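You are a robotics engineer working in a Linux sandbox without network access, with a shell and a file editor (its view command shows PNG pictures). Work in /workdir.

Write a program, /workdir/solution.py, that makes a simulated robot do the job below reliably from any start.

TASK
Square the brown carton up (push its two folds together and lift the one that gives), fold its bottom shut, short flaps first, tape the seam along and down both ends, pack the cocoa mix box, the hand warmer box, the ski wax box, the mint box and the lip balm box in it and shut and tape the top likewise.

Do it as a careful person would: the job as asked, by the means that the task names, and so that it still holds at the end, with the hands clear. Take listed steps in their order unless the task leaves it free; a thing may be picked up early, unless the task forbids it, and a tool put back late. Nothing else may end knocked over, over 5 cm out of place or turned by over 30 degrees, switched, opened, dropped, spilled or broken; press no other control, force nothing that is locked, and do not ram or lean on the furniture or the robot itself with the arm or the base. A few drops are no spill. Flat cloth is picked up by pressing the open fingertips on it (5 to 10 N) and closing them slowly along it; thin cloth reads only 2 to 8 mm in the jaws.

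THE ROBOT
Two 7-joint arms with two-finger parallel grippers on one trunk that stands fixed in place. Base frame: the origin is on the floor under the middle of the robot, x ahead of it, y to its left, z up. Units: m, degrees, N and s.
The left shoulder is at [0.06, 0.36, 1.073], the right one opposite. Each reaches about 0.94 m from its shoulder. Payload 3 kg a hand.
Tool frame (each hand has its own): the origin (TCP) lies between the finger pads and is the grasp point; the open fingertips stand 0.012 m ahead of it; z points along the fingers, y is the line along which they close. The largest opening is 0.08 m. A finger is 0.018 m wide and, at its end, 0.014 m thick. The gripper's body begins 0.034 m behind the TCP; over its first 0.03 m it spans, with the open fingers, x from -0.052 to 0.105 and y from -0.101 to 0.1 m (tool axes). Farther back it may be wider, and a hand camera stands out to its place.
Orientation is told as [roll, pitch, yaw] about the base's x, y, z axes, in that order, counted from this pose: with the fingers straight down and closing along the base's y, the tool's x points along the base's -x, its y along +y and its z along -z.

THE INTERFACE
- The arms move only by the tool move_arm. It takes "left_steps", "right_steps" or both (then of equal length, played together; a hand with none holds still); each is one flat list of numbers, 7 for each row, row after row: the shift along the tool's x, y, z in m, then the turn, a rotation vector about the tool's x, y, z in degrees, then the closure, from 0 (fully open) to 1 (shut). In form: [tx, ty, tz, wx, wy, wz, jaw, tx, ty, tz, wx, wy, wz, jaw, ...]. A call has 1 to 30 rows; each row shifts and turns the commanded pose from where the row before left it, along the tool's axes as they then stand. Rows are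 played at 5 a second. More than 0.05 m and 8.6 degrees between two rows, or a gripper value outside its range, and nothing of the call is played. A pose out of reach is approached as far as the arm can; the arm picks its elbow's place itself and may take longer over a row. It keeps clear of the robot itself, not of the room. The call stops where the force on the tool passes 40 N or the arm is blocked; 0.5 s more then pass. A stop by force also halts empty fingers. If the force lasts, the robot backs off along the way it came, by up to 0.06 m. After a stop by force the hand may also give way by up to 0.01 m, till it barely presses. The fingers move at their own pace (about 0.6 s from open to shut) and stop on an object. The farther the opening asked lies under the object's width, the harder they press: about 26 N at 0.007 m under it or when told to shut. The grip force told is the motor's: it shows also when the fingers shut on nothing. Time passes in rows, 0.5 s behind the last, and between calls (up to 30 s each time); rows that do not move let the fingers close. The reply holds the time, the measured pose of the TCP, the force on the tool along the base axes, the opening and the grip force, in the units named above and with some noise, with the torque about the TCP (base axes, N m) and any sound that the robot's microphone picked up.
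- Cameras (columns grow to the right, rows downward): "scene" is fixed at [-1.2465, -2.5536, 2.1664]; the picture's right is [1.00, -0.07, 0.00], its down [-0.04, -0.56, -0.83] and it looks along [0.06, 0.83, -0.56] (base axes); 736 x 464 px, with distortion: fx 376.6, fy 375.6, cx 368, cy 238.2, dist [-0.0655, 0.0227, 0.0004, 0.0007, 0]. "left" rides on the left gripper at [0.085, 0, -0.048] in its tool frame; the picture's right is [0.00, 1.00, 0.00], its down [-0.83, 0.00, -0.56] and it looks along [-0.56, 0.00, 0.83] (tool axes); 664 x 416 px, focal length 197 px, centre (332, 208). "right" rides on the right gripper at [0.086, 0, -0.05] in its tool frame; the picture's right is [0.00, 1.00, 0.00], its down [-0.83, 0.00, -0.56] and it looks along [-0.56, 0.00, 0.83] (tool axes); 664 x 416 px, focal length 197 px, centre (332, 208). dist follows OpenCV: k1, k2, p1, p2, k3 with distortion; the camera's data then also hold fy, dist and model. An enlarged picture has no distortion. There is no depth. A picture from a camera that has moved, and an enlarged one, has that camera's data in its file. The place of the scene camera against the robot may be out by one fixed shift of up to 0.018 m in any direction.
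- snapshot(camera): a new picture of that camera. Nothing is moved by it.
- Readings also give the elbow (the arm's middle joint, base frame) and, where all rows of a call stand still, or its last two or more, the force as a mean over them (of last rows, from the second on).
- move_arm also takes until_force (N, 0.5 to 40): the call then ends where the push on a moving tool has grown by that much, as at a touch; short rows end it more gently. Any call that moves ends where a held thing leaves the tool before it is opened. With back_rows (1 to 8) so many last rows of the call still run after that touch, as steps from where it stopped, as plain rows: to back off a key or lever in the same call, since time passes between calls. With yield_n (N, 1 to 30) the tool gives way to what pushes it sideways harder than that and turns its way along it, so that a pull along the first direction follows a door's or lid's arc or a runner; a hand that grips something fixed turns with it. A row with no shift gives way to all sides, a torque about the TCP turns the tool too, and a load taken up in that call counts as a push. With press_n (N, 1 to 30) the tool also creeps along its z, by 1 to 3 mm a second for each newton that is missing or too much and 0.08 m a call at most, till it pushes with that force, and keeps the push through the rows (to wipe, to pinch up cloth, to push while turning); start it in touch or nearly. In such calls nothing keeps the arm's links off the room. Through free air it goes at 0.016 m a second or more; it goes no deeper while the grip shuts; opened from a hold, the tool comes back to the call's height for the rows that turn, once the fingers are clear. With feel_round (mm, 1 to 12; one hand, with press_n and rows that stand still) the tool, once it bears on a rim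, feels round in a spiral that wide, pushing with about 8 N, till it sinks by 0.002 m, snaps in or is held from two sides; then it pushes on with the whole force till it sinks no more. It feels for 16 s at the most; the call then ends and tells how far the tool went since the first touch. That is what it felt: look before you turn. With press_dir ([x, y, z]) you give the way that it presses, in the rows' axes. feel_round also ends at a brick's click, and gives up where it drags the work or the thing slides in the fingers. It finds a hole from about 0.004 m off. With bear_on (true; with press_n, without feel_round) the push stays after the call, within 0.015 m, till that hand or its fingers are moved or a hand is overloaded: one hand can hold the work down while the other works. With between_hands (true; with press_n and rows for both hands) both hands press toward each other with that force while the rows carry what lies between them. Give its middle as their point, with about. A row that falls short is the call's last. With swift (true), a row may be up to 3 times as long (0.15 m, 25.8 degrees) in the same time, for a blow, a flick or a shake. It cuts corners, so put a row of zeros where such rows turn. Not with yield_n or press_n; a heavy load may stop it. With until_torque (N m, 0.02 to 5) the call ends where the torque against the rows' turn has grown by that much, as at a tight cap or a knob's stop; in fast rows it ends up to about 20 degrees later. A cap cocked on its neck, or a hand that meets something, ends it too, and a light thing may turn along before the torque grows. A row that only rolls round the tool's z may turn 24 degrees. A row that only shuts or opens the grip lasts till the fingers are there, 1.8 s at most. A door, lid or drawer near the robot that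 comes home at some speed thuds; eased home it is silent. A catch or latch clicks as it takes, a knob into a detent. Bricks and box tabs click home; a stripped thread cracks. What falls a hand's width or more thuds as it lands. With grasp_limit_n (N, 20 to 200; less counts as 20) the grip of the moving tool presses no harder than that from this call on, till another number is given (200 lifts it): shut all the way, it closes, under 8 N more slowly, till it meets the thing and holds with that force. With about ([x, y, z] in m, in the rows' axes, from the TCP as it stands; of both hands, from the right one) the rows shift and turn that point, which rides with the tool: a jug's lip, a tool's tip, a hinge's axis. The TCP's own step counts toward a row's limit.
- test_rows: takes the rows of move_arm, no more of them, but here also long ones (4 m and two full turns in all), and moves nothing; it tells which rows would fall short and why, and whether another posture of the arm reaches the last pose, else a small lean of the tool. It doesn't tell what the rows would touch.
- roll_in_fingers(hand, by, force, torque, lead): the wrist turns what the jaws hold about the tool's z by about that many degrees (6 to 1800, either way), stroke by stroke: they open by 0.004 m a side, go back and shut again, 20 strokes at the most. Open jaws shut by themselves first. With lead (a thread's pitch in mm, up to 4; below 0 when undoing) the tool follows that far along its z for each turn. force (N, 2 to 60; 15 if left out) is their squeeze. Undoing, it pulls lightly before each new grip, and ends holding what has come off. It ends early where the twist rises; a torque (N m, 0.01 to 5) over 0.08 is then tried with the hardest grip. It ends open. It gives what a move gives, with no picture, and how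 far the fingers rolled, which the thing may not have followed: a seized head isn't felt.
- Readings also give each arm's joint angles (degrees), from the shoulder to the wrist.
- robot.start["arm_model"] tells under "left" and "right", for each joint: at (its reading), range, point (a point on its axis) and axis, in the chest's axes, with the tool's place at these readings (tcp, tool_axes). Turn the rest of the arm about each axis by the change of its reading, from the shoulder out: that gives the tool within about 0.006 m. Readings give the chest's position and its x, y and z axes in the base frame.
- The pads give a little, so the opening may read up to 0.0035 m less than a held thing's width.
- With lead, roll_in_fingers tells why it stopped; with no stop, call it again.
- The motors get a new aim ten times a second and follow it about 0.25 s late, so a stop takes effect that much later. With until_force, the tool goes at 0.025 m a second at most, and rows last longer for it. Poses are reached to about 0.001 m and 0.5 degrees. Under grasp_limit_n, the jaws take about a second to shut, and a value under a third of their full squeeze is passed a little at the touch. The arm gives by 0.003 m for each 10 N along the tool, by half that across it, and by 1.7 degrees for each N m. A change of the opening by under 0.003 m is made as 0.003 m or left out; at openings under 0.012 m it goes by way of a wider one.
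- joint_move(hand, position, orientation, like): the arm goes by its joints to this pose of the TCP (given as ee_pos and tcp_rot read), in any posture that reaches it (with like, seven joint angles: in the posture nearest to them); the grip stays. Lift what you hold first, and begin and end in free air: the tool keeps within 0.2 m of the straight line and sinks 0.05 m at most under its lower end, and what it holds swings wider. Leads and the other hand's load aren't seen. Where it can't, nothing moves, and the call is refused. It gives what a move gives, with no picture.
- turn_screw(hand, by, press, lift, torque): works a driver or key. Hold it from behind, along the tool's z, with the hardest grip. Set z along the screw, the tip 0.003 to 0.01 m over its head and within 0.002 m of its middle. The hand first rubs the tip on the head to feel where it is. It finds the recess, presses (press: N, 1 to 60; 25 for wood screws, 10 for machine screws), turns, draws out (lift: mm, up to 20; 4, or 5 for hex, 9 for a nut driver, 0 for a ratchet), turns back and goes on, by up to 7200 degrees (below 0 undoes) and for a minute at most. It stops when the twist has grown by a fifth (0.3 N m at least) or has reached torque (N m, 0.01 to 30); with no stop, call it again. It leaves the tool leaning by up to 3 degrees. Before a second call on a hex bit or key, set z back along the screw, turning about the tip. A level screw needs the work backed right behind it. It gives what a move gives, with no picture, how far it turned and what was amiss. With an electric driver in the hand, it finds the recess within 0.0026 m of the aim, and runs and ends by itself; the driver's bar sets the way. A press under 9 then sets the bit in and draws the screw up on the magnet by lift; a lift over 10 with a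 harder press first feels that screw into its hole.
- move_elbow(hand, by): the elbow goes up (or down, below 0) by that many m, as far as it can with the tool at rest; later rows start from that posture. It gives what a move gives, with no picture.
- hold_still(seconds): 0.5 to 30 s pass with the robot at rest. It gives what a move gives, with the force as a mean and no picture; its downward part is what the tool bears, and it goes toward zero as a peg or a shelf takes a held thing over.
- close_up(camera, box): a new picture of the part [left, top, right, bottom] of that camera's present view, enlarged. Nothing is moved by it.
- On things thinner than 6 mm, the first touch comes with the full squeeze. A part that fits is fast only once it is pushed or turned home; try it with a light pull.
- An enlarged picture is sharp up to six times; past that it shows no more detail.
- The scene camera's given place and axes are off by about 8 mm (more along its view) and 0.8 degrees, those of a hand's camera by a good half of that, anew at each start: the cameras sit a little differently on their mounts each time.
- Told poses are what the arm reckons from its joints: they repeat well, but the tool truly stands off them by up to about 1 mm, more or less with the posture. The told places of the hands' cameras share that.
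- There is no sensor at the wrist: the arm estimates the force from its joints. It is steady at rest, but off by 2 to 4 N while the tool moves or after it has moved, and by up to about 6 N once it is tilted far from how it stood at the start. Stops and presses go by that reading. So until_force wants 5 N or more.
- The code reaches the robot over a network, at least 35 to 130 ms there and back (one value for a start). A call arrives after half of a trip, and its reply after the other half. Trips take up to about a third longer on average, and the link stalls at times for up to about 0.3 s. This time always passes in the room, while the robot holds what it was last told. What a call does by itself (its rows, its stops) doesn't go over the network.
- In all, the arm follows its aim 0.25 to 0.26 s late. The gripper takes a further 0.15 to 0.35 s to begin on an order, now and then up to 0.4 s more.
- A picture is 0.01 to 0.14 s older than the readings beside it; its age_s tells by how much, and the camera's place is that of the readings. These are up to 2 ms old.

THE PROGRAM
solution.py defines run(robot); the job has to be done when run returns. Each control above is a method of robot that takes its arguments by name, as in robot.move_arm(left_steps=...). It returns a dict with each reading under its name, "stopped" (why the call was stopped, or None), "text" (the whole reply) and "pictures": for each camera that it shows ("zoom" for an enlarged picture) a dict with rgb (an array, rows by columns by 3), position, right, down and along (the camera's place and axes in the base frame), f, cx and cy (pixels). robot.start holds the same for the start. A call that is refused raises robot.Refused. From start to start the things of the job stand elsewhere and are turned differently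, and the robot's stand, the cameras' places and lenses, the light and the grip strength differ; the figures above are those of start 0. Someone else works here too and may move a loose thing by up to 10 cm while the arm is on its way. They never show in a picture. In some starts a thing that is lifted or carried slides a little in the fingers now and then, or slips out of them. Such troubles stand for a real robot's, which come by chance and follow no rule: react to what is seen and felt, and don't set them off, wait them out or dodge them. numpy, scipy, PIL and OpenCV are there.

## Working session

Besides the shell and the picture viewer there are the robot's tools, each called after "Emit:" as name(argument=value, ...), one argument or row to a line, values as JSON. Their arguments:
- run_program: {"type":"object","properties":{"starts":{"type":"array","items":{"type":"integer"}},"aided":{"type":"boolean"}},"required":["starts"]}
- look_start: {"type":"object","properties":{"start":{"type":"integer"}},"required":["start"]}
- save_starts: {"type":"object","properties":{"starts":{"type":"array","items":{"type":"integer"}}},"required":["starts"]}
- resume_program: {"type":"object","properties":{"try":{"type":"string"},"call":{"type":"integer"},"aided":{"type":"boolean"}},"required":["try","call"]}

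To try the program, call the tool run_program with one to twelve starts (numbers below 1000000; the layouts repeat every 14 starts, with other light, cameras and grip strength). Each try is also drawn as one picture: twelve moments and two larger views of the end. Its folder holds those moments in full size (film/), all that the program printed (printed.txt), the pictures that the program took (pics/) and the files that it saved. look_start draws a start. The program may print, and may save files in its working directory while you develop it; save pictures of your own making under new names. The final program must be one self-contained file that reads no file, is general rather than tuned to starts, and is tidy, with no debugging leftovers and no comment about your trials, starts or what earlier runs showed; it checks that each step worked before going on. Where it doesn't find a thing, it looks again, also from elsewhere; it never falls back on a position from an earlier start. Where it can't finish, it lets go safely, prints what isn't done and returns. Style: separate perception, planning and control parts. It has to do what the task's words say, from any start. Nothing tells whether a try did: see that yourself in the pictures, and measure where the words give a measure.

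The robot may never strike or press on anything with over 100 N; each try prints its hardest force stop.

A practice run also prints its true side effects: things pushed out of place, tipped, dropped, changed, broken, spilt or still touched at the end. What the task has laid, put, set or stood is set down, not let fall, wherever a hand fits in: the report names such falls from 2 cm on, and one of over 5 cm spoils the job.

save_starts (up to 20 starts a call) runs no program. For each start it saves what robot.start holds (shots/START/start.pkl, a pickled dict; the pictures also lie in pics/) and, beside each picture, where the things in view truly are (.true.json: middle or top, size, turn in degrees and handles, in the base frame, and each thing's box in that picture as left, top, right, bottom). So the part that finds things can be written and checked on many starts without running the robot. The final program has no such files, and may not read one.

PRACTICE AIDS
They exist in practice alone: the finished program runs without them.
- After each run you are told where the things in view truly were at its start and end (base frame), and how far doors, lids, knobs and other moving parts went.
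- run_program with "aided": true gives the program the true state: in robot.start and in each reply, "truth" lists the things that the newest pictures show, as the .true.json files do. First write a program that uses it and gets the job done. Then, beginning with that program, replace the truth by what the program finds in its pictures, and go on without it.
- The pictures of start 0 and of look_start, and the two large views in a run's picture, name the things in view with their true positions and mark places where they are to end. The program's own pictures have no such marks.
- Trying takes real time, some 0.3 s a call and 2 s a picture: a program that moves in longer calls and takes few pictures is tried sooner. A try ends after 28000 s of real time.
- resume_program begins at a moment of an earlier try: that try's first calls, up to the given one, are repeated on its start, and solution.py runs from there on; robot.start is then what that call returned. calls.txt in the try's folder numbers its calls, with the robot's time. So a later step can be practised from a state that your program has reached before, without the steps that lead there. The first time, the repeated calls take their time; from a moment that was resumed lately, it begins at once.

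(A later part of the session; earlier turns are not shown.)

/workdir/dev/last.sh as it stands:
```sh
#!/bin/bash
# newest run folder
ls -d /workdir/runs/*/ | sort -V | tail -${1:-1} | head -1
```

Emit:
run_program(
  starts=[5],
  aided=true,
)

```text
start 5: the program ran to its end; ended at 37 s after 33 calls; force stops 0; side effects: none; picture: runs/043_start5/film.png
truly, at the start (base frame, m): brown carton middle [0.722, -0.046, 0.742], turned -89.0 degrees; cocoa mix box middle [0.803, 0.141, 0.758], turned 126.0 degrees; brown carton inside top [0.678, -0.047, 0.818], turned -89.0 degrees; hand warmer box middle [0.748, 0.326, 0.758], turned 120.0 degrees; ski wax box middle [0.673, 0.176, 0.754], turned -122.0 degrees; mint box middle [0.762, -0.386, 0.752], turned -169.0 degrees; lip balm box middle [0.857, -0.359, 0.751], turned 71.0 degrees; brown carton back bottom flap middle [0.637, -0.198, 0.751], turned to 0.0 degrees (shut 90.0, open 0.0); brown carton back wall middle [0.725, -0.196, 0.751], turned to 178.0 degrees (shut 90.0, open 0.0); brown carton back top flap middle [0.814, -0.194, 0.751], turned to 0.0 degrees (shut 90.0, open 0.0); brown carton front bottom flap middle [0.634, -0.048, 0.742], turned to 0.0 degrees (shut 90.0, open 0.0); brown carton left bottom flap middle [0.637, -0.013, 0.748], turned to 0.0 degrees (shut 90.0, open 0.0); brown carton left wall middle [0.722, -0.011, 0.748], turned to 2.0 degrees (shut 90.0, open 0.0); brown carton left top flap middle [0.807, -0.01, 0.748], turned to 0.0 degrees (shut 90.0, open 0.0); brown carton front top flap middle [0.811, -0.045, 0.742], turned to 0.0 degrees (shut 90.0, open 0.0); red tape gun middle [0.712, -0.542, 0.769], turned 4.0 degrees
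truly, at the end (base frame, m): brown carton middle [0.722, -0.046, 0.742], turned -89.0 degrees; cocoa mix box middle [0.803, 0.141, 0.758], turned 126.0 degrees; brown carton inside top [0.678, -0.047, 0.818], turned -89.0 degrees; hand warmer box middle [0.748, 0.326, 0.758], turned 120.0 degrees; ski wax box middle [0.673, 0.176, 0.754], turned -122.0 degrees; mint box middle [0.762, -0.386, 0.752], turned -169.0 degrees; lip balm box middle [0.857, -0.359, 0.751], turned 71.0 degrees; brown carton right bottom flap middle [0.641, -0.233, 0.744], turned to -0.0 degrees (shut 90.0, open 0.0); brown carton back bottom flap middle [0.637, -0.198, 0.751], turned to 0.0 degrees (shut 90.0, open 0.0); brown carton back wall middle [0.725, -0.196, 0.751], turned to 178.0 degrees (shut 90.0, open 0.0); brown carton front bottom flap middle [0.634, -0.048, 0.742], turned to 0.0 degrees (shut 90.0, open 0.0); brown carton back top flap middle [0.814, -0.194, 0.751], turned to 0.0 degrees (shut 90.0, open 0.0); brown carton left bottom flap middle [0.637, -0.013, 0.748], turned to 0.0 degrees (shut 90.0, open 0.0); red tape gun middle [0.712, -0.542, 0.769], turned 4.0 degrees; brown carton left wall middle [0.722, -0.011, 0.748], turned to 2.0 degrees (shut 90.0, open 0.0); brown carton left top flap middle [0.807, -0.01, 0.748], turned to 0.0 degrees (shut 90.0, open 0.0)
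truly, parts that move: brown carton back bottom flap turns from 90 (shut) to 0 (open) degrees: 0 at the start, 0 to 0 on the way, 0 at the end; brown carton back wall turns from 90 (shut) to 0 (open) degrees: 178 at the start, 178 to 178 on the way, 178 at the end; brown carton back top flap turns from 90 (shut) to 0 (open) degrees: 0 at the start, 0 to 0 on the way, 0 at the end; brown carton front bottom flap turns from 90 (shut) to 0 (open) degrees: 0 at the start, 0 to 0 on the way, 0 at the end; brown carton left bottom flap turns from 90 (shut) to 0 (open) degrees: 0 at the start, 0 to 0 on the way, 0 at the end; brown carton left wall turns from 90 (shut) to 0 (open) degrees: 2 at the start, 2 to 2 on the way, 2 at the end; brown carton left top flap turns from 90 (shut) to 0 (open) degrees: 0 at the start, 0 to 0 on the way, 0 at the end; brown carton front top flap turns from 90 (shut) to 0 (open) degrees: 0 at the start, 0 to 0 on the way, 0 at the end
```

```bash
cd /workdir; cut -c1-700 $(dev/last.sh)/log.txt
```

```text
left 1 {'stopped': None, 'text': 'left hand would fall short: row 14 (row 14: joint 7 at its end (1 is at the shoulder); short by 0.0 m and 15.0 degrees; another posture of the arm reaches the last pose)', 'left hand would fall short': 'row 14 (row 14: joint 7 at its end (1 is at the shoulder); short by 0.0 m and 15.0 degrees; another posture of the arm reaches the last pose)'}
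left -1 {'stopped': None, 'text': 'left hand would fall short: row 8, 9, 10, 11, 12, 13, 14 (row 8: joint 2, 7 at its end (1 is at the shoulder); short by 0.0 m and 9.0 degrees; another posture of the arm reaches the last pose)', 'left hand would fall short': 'row 8, 9, 10, 11, 12, 13, 14 (row 8: joint 2, 7 at its end (1 is at the shoulder); short by 0.0 m and 9.0 degrees; another posture of the arm reaches the last pose)'}
right 1 {'stopped': None, 'text': 'right hand would fall short: row 8, 9, 10, 11, 12, 13, 14 (row 8: joint 2, 7 at its end (1 is at the shoulder); short by 0.0 m and 6.0 degrees; another posture of the arm reaches the last pose)', 'right hand would fall short': 'row 8, 9, 10, 11, 12, 13, 14 (row 8: joint 2, 7 at its end (1 is at the shoulder); short by 0.0 m and 6.0 degrees; another posture of the arm reaches the last pose)'}
right -1 {'stopped': None, 'text': 'right hand would fall short: row 14 (row 14: joint 7 at its end (1 is at the shoulder); short by 0.0 m and 14.0 degrees; another posture of the arm reaches the last pose)', 'right hand would fall short': 'row 14 (row 14: joint 7 at its end (1 is at the shoulder); short by 0.0 m and 14.0 degrees; another posture of the arm reaches the last pose)'}
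dict_keys(['stopped', 'text', 'every row is in reach', 'truth', 'pictures']) every row is in reach
dict_keys(['stopped', 'text', 'left hand would fall short', 'truth', 'pictures']) left hand would fall short: row 1 (row 1: the arm is stretched; short by 0.278 m and 0.0 degrees; no clear posture reaches the last pose from here)
1.4087698459625244 dict_keys(['stopped', 'text', 'time', 'left_ee_pos', 'left_tcp_rot', 'left_force', 'left_ft_torque', 'left_grip_width', 'left_grasp_force', 'left_joint angles', 'left_elbow', 'right_ee_pos', 'right_tcp_rot', 'right_force', 'right_ft_torque', 'right_grip_width', 'right_grasp_force', 'right_joint angles', 'right_elbow', "left joints allow a turn about the tool's z of", "right joints allow a turn about the tool's z of", 'chest position', 'chest axes', 'truth', 'pictures']) {} time: 2.5
left_ee_pos: [0.626, 0.2394, 0.9956]
left_tcp_rot: [0.0, 0.1, -60.2]
left_force: [-2.0, -1.7, 0.6]
left_ft_torque: [0.34, -0.12, 0.08]
left_grip_width: 0.0802
left_grasp_force: 0.1
left_joint angles: [3.3, 10.0, 9.1, 117.4, -2.0, 52.8, -46.7]
left_elbow: [0.194, 0.339, 1.3699]
right_ee_pos: [0.6086, -0.2472, 1.0292]
right_tcp_rot: [0.0, -0.2, -60.2]
right_force: [-0.3, 0.0, -1.3]
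right_ft_torque: [0.04, -0.06, -0.06]
right_grip_width: 0.0802
right_grasp_force: 0.0
right_joint angles: [9.0, 4.5, 2.7, 119.4, -0.5, 56.1, 72.2]
right_elbow: [0.1648, -0.3389, 1.3821]
left joints allow a turn about the tool's z of: [160.0, -170.0]
right joints allow a turn about the tool's z of: [40.0, -280.0]
chest position: [-0.0001, -0.0001, 1.0729]
chest axes: [[1.0, 0.0, 0.0], [0.0, 1.0, 0.0], [0.0, 0.0, 1.0]]
touch: t=6.5 left p=[0.5599, 0.2497, 0.7523] r=[0.1, -0.1, 0.1] F=[-1.1, -0.1, 1.6] M=[0.01, -0.11, 0.14] w=0.0 g=19.3 q=[12.7, 30.7, -0.3, 132.3, 0.1, 16.8, 12.5] ["stopped in row 7 (left hand): the force on the tool changed by as much as was asked; the commanded pose now lies on the row's line, as far along as the tool got"]
still: t=7.6 left p=[0.5599, 0.2496, 0.7523] r=[0.1, -0.2, 0.1] F=[-1.3, -0.1, 1.7] M=[0.01, -0.12, 0.13] w=0.0 g=19.7 q=[12.8, 30.7, -0.3, 132.3, 0.0, 16.8, 12.6] []
touch: t=11.2 left p=[0.56, 0.2501, 0.7524] r=[0.1, -0.2, 0.1] F=[-1.6, -1.0, 1.7] M=[0.23, -0.28, 0.28] w=0.0 g=18.8 q=[12.7, 30.8, -0.3, 132.3, 0.0, 16.8, 12.5] ["stopped in row 12 (left hand): the force on the tool changed by as much as was asked; the commanded pose now lies on the row's line, as far along as the tool got"]
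still: t=12.2 left p=[0.5599, 0.2501, 0.7524] r=[0.1, -0.2, 0.1] F=[-1.7, -0.9, 1.7] M=[0.24, -0.27, 0.28] w=0.0 g=19.4 q=[12.8, 30.8, -0.3, 132.3, 0.0, 16.8, 12.5] []
0.754: t=14.6 left p=[0.5597, 0.2499, 0.7538] r=[0.1, -0.1, 0.1] F=[-1.0, 0.7, 2.1] M=[-0.16, -0.13, 0.18] w=0.0 g=19.3 q=[12.8, 30.5, -0.3, 132.4, 0.0, 17.0, 12.6] []
0.752: t=15.5 left p=[0.5599, 0.2501, 0.7522] r=[0.1, -0.2, 0.1] F=[-1.1, -1.7, 3.9] M=[0.06, -0.19, 0.21] w=0.0 g=19.0 q=[12.7, 30.8, -0.3, 132.3, 0.0, 16.8, 12.5] []
0.75: t=16.5 left p=[0.56, 0.2501, 0.7521] r=[0.0, -0.1, 0.1] F=[-2.0, -1.5, 7.4] M=[0.05, -0.15, 0.21] w=0.0 g=19.2 q=[12.6, 30.8, -0.2, 132.3, 0.1, 16.9, 12.5] []
0.748: t=17.4 left p=[0.56, 0.2501, 0.7521] r=[0.0, -0.1, 0.1] F=[-4.0, -0.9, 12.6] M=[0.06, -0.07, 0.21] w=0.0 g=18.7 q=[12.6, 30.8, -0.2, 132.2, 0.1, 16.9, 12.4] []
0.746: t=18.4 left p=[0.56, 0.2501, 0.7521] r=[0.0, 0.0, 0.1] F=[-5.8, -0.5, 17.3] M=[0.06, -0.02, 0.21] w=0.0 g=19.6 q=[12.6, 30.8, -0.1, 132.2, 0.1, 17.0, 12.4] []
touch: t=23.9 right p=[0.5606, -0.3007, 0.7527] r=[-0.3, 0.0, 0.1] F=[1.1, 0.2, 0.1] M=[-0.18, -0.02, 0.09] w=0.0 g=21.3 q=[1.2, 30.2, 4.3, 133.6, -8.6, 16.5, 13.1] ["stopped in row 7 (right hand): the force on the tool changed by as much as was asked; the commanded pose now lies on the row's line, as far along as the tool got"]
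still: t=24.9 right p=[0.5607, -0.3006, 0.7527] r=[-0.3, 0.0, 0.1] F=[1.2, 0.5, 0.1] M=[-0.2, -0.01, 0.1] w=0.0 g=21.1 q=[1.2, 30.2, 4.3, 133.6, -8.6, 16.5, 13.1] []
touch: t=28.4 right p=[0.56, -0.2996, 0.7529] r=[-0.3, 0.0, 0.1] F=[-0.1, -0.7, -0.2] M=[0.02, 0.06, 0.05] w=0.0 g=21.6 q=[1.3, 30.1, 4.3, 133.7, -8.6, 16.4, 13.2] ["stopped in row 11 (right hand): the force on the tool changed by as much as was asked; the commanded pose now lies on the row's line, as far along as the tool got"]
still: t=29.5 right p=[0.56, -0.2996, 0.753] r=[-0.3, 0.0, 0.1] F=[0.0, -0.8, -0.2] M=[0.03, 0.07, 0.05] w=0.0 g=21.1 q=[1.4, 30.1, 4.3, 133.7, -8.6, 16.4, 13.2] []
0.754: t=31.8 right p=[0.5602, -0.2999, 0.7537] r=[-0.3, 0.0, 0.1] F=[-0.1, -0.6, 0.6] M=[0.14, -0.07, -0.04] w=0.0 g=21.0 q=[1.3, 29.9, 4.3, 133.7, -8.5, 16.5, 13.1] []
0.752: t=32.7 right p=[0.5603, -0.3002, 0.7528] r=[-0.2, -0.1, 0.1] F=[-0.7, -0.5, 3.4] M=[0.07, -0.08, -0.03] w=0.0 g=21.1 q=[1.3, 30.1, 4.3, 133.7, -8.5, 16.4, 13.1] []
0.75: t=33.7 right p=[0.5603, -0.3002, 0.7527] r=[-0.1, -0.1, 0.1] F=[-2.8, -1.2, 8.3] M=[0.12, -0.05, -0.01] w=0.0 g=21.2 q=[1.1, 30.2, 4.5, 133.7, -8.4, 16.3, 12.9] []
0.748: t=34.6 right p=[0.5603, -0.3002, 0.7527] r=[-0.1, -0.1, 0.1] F=[-4.4, -1.8, 13.4] M=[0.15, 0.03, 0.01] w=0.0 g=20.5 q=[1.1, 30.2, 4.5, 133.7, -8.4, 16.3, 12.9] []
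0.746: t=35.6 right p=[0.5603, -0.3002, 0.7527] r=[-0.1, -0.1, 0.1] F=[-6.4, -1.9, 18.3] M=[0.13, 0.04, -0.01] w=0.0 g=21.3 q=[1.0, 30.2, 4.5, 133.6, -8.4, 16.3, 12.8] []
```

```bash
cd /workdir; for r in 016_start5 016_start3 017_start5; do echo "== $r"; awk '/^def run/{f=1} f' runs/$r/solution.py | cut -c1-200| head -8; tail -12 runs/$r/log.txt 2>/dev/null| cut -c1-220 || true; tail -8 runs/$r/printed.txt | cut -c1-200; done; grep -E "^(rest|out)" runs/037_start5/log.txt | cut -c1-170; grep -E "^(carton|up|away|released|squar|fork)" runs/026_start5/log.txt | cut -c1-200
```

```text
== 016_start5
def run(robot):
    b=Bot(robot); SCENE[0]=robot.start['pictures']['scene']
    u,v=square(b,10)
    zoom(b,'scene',[0.7,-0.1,0.85],0.3); W=walls(b); print(W); th=T(b,'brown carton left wall')['now']
    c0=W['left']-0.11*(Z*sn(th)+u*cs(th))
    B0=np.column_stack([v,u,Z])
    flip(b,c0,B0,np.array([0,0,0.045]),-55,np.array([0.67,-0.06,0.74+0.1265]),rot(Z,-15),0.18,skew=90-th,fine=True)
    zoom(b,'scene',c0,0.3); rp(b,'end')
{'left': [0.0014, 0.0037, 0.0], 'right': [-0.0001, 0.0003, -0.0001]}
turned t 68.6 l [0.737, 0.013, 0.92] F[-1.0, 0.6, 0.4] w0.06 | r [0.692, -0.152, 0.92] F[0.9, -4.5, -0.3] w0.06 
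      {'back t': 4.1, 'back wall': 70.6, 'front t': 3.3, 'left wall': 109.4, 'right t': 0.9, 'right wall': 109.4} [([0.631, 0.041, 0.859], 31.0, 96), ([0.565, -0.018, 0.848], 31.0, None)]
: t=68.6 left p=[0.7366, 0.0131, 0.92] r=[64.0, 50.0, 132.6] F=[-1.0, 0.6, 0.4] M=[-0.06, -0.19, 0.09] w=0.06 g=0.0 q=[0.8, 71.2, 25.5, 47.4, 46.2, 88.4, 102.1] []
: t=68.6 right p=[0.6917, -0.1523, 0.9199] r=[-64.3, 50.6, -162.5] F=[0.9, -4.5, -0.3] M=[0.22, 0.11, 0.1] w=0.06 g=0.1 q=[-16.5, 38.6, 23.3, 104.0, 73.4, 63.8, 80.2] []
{'left': [0.0014, 0.0037, 0.0], 'right': [-0.0001, 0.0003, -0.0001]}
lowered t 70.6 l [0.736, 0.015, 0.869] F[-0.7, 2.0, 5.3] w0.06 | r [0.692, -0.154, 0.868] F[1.2, -5.7, 3.0] w0.0604 
      {'back t': 7.0, 'back wall': 78.8, 'front t': 6.9, 'left wall': 101.2, 'right t': 1.0, 'right wall': 101.2} [([0.619, 0.046, 0.852], 74.0, 101), ([0.555, -0.014, 0.837], 74.0, None)]
released t 73.0 l [0.745, 0.044, 0.867] F[-2.3, -1.6, 0.6] w0.06 | r [0.683, -0.182, 0.867] F[2.6, -1.5, -1.1] w0.06 
      {'back t': 1.4, 'back wall': 86.2, 'front t': 1.4, 'left wall': 93.8, 'right t': 1.0, 'right wall': 93.8} [([0.623, 0.06, 0.853], 73.0, 94), ([0.558, -0.001, 0.848], 73.0, None)]
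end t 74.1 l [0.759, 0.096, 0.917] F[-3.0, -0.3, 0.1] w0.06 | r [0.669, -0.236, 0.918] F[-0.1, -2.2, -0.4] w0.06 
      {'back t': 1.4, 'back wall': 86.4, 'front t': 1.4, 'left wall': 93.6, 'right t': 1.0, 'right wall': 93.6} [([0.623, 0.06, 0.853], 73.0, 94), ([0.558, -0.001, 0.849], 73.0, None)]
== 016_start3
def run(robot):
    b=Bot(robot); SCENE[0]=robot.start['pictures']['scene']
    u,v=square(b,10)
    zoom(b,'scene',[0.7,-0.1,0.85],0.3); W=walls(b); print(W); th=T(b,'brown carton left wall')['now']
    c0=W['left']-0.11*(Z*sn(th)+u*cs(th))
    B0=np.column_stack([v,u,Z])
    flip(b,c0,B0,np.array([0,0,0.045]),-55,np.array([0.67,-0.06,0.74+0.1265]),rot(Z,-15),0.18,skew=90-th,fine=True)
    zoom(b,'scene',c0,0.3); rp(b,'end')
{'left': [0.0013, 0.0028, 0.0002], 'right': [-0.001, -0.001, 0.0012]}
turned t 70.1 l [0.736, 0.012, 0.92] F[-0.3, 2.7, 3.5] w0.06 | r [0.691, -0.154, 0.921] F[-1.0, -1.5, -0.9] w0.06 
      {'back t': 0.6, 'back wall': 65.2, 'front t': 2.1, 'left wall': 114.8, 'right t': 1.0, 'right wall': 114.8} [([0.646, 0.03, 0.853], 78.0, 95), ([0.581, -0.031, 0.846], 78.0, None)]
: t=70.1 left p=[0.7365, 0.0122, 0.9202] r=[64.1, 50.0, 132.8] F=[-0.3, 2.7, 3.5] M=[-0.18, -0.25, -0.51] w=0.06 g=0.1 q=[0.3, 71.3, 26.8, 47.7, 45.1, 87.8, 102.4] []
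: t=70.1 right p=[0.6908, -0.1536, 0.9212] r=[-64.1, 50.4, -162.5] F=[-1.0, -1.5, -0.9] M=[0.02, 0.01, 0.0] w=0.06 g=0.3 q=[-16.8, 38.2, 23.5, 104.3, 73.2, 63.7, 80.5] []
{'left': [0.0013, 0.0028, 0.0002], 'right': [-0.001, -0.001, 0.0012]}
lowered t 72.2 l [0.737, 0.016, 0.872] F[4.7, 9.3, 9.7] w0.0608 | r [0.69, -0.159, 0.871] F[-3.9, -9.6, 8.2] w0.0612 
      {'back t': 4.6, 'back wall': 81.4, 'front t': 6.9, 'left wall': 98.6, 'right t': 1.3, 'right wall': 98.6} [([0.643, 0.034, 0.853], 80.0, 99), ([0.58, -0.028, 0.842], 80.0, None)]
released t 74.6 l [0.744, 0.042, 0.866] F[-0.9, 0.4, -0.8] w0.06 | r [0.683, -0.184, 0.868] F[2.5, 1.4, 1.5] w0.06 
      {'back t': 1.5, 'back wall': 86.3, 'front t': 1.5, 'left wall': 93.7, 'right t': 1.2, 'right wall': 93.7} [([0.645, 0.044, 0.853], 73.0, 94), ([0.581, -0.017, 0.848], 73.0, None)]
end t 75.7 l [0.758, 0.095, 0.916] F[-1.4, 0.3, -0.8] w0.06 | r [0.667, -0.237, 0.917] F[-0.1, 0.9, 1.0] w0.06 
      {'back t': 1.5, 'back wall': 86.3, 'front t': 1.5, 'left wall': 93.7, 'right t': 1.2} [([0.646, 0.044, 0.853], 73.0, 94), ([0.581, -0.017, 0.848], 73.0, None)]
== 017_start5
def run(robot):
    b=Bot(robot); SCENE[0]=robot.snapshot(camera='scene')['pictures']['scene']
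    rp(b,'start')
    for k in range(8):
        b.take(robot.hold_still(seconds=0.5)); rp(b,'hold'); zoom(b,'scene',[0.72,-0.15,0.92],0.25)
hold t 62.2 l [0.729, -0.071, 0.963] F[-4.1, 11.5, -2.0] w0.0597 | r [0.728, -0.256, 0.964] F[1.1, -13.9, -1.0] w0.06 
      {'back wall': 89.4, 'left wall': 90.6, 'right wall': 90.6} [([0.727, -0.088, 0.915], -92.0, 90), ([0.683, -0.164, 0.916], -92.0, None)]
hold t 63.3 l [0.729, -0.071, 0.963] F[-4.1, 11.6, -1.9] w0.0597 | r [0.728, -0.256, 0.964] F[1.2, -13.8, -0.8] w0.06 
      {'back wall': 89.4, 'left wall': 90.6, 'right wall': 90.6} [([0.727, -0.088, 0.915], -92.0, 90), ([0.683, -0.164, 0.916], -92.0, None)]
hold t 64.4 l [0.729, -0.071, 0.963] F[-4.1, 11.6, -1.9] w0.0597 | r [0.728, -0.256, 0.964] F[1.1, -13.7, -1.1] w0.06 
      {'back wall': 89.4, 'left wall': 90.6, 'right wall': 90.6} [([0.727, -0.088, 0.915], -92.0, 90), ([0.683, -0.164, 0.916], -92.0, None)]
hold t 65.5 l [0.729, -0.071, 0.963] F[-4.1, 11.6, -1.9] w0.0597 | r [0.728, -0.256, 0.964] F[1.0, -13.7, -1.0] w0.06 
      {'back wall': 89.4, 'left wall': 90.6, 'right wall': 90.6} [([0.727, -0.088, 0.915], -92.0, 90), ([0.683, -0.164, 0.916], -92.0, None)]
hold t 66.6 l [0.729, -0.071, 0.963] F[-4.1, 11.6, -1.9] w0.0597 | r [0.728, -0.256, 0.964] F[1.1, -13.7, -0.8] w0.06 
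      {'back wall': 89.4, 'left wall': 90.6, 'right wall': 90.6} [([0.727, -0.088, 0.915], -92.0, 90), ([0.683, -0.164, 0.916], -92.0, None)]
hold t 67.7 l [0.729, -0.071, 0.963] F[-4.1, 11.6, -1.9] w0.0597 | r [0.728, -0.256, 0.964] F[1.1, -13.8, -1.0] w0.06 
      {'back wall': 89.4, 'left wall': 90.6, 'right wall': 90.6} [([0.727, -0.088, 0.915], -92.0, 90), ([0.683, -0.164, 0.916], -92.0, None)]
rest | l[702,95,960] F[-1,-2,1] r[619,-218,960] F[0,-1,-1] bB90 bT-56 fB90 fT-55 l wall90 rB90 ([0.679, 0.014, 0.792], -15.0, 90) 
rest 10 | l[702,95,960] F[-1,-1,1] r[619,-218,960] F[0,-1,-1] bB90 bT-56 fB90 fT-55 l wall90 rB90 ([0.679, 0.014, 0.792], -15.0, 90) 
out -120 | l[692,57,842] F[-4,1,11] r[629,-178,842] F[-1,2,7] bB90 bT-112 fB90 fT-112 l wall90 rB90 ([0.679, 0.014, 0.792], -15.0, 90) 
rest | l[705,105,968] F[-2,0,1] r[616,-227,969] F[0,-3,-1] bB90 bT-67 fB90 fT-67 l wall90 rB90 ([0.679, 0.015, 0.792], -15.0, 90) 
out -150 | l[690,50,825] F[-2,2,10] r[631,-171,824] F[0,-2,7] bB90 bT-142 fB90 fT-144 l wall90 rB90 ([0.68, 0.014, 0.792], -15.0, 90) 
rest | l[703,97,950] F[-1,-1,0] r[618,-219,950] F[2,0,-1] bB90 bT-75 fB90 fT-75 l wall90 rB90 ([0.68, 0.015, 0.792], -15.0, 90) 
out -165 | l[689,44,816] F[-2,5,10] r[633,-165,816] F[1,-3,7] bB90 bT-157 fB90 fT-160 l wall90 rB90 ([0.68, 0.015, 0.792], -15.0, 90) 
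rest | l[700,90,943] F[-2,-1,-1] r[620,-212,944] F[1,-2,-1] bB90 bT-83 fB90 fT-84 l wall90 rB90 ([0.68, 0.015, 0.792], -15.0, 90) 
out -165 | l[689,44,815] F[-1,6,6] r[633,-164,815] F[-1,-4,5] bB90 bT-158 fB90 fT-160 l wall90 rB90 ([0.68, 0.015, 0.792], -15.0, 90) 
rest | l[700,89,943] F[0,-1,0] r[620,-212,944] F[1,-1,-2] bB90 bT-96 fB90 fT-98 l wall90 rB90 ([0.68, 0.014, 0.792], -15.0, 90) 
rest 30 | l[700,89,943] F[-1,-1,0] r[620,-211,944] F[0,-1,-2] bB90 bT-96 fB90 fT-98 l wall90 rB90 ([0.68, 0.014, 0.792], -15.0, 90) 
squared | l[728,-74,911] F[-4,15,2] r[729,-256,911] F[2,-17,0] l wall90 ([0.728, -0.089, 0.853], -90.0, 90) 
released | l[738,36,868] F[-3,-3,0] r[680,-183,868] F[2,-2,-2] l wall90 ([0.674, 0.015, 0.866], 165.0, 90) 
carton [ 0.6545 -0.0595  0.866 ] 165.0
up | l[696,96,1034] F[-1,0,1] r[614,-214,1034] F[1,-2,-3] bB-55 fB-54 l wall89 ([0.674, 0.016, 0.866], 165.0, 90) 
carton [ 0.654  -0.0585  0.866 ] 165.0
up | l[571,-36,1012] F[-2,-1,-1] r[734,-78,1012] F[0,-1,-2] bB-55 fB-54 l wall89 lB61 rB60 ([0.676, 0.015, 0.866], 165.0, 90) 
away | l[624,157,1012] F[-3,-1,0] r[682,-272,1012] F[0,0,-1] bB-55 fB-54 l wall89 lB61 rB60 ([0.676, 0.015, 0.866], 165.0, 90) 
carton [ 0.656 -0.059  0.866] 165.0
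up | l[679,23,992] F[-3,-1,1] r[635,-139,992] F[2,-2,-1] bB34 bT2 fB45 l wall89 lB87 rB86 ([0.683, 0.011, 0.866], 166.0, 90) 
away | l[710,138,1052] F[-2,-2,1] r[604,-255,1052] F[2,0,-1] bB34 bT2 fB45 l wall89 lB87 rB86 ([0.683, 0.011, 0.866], 166.0, 90) 
```

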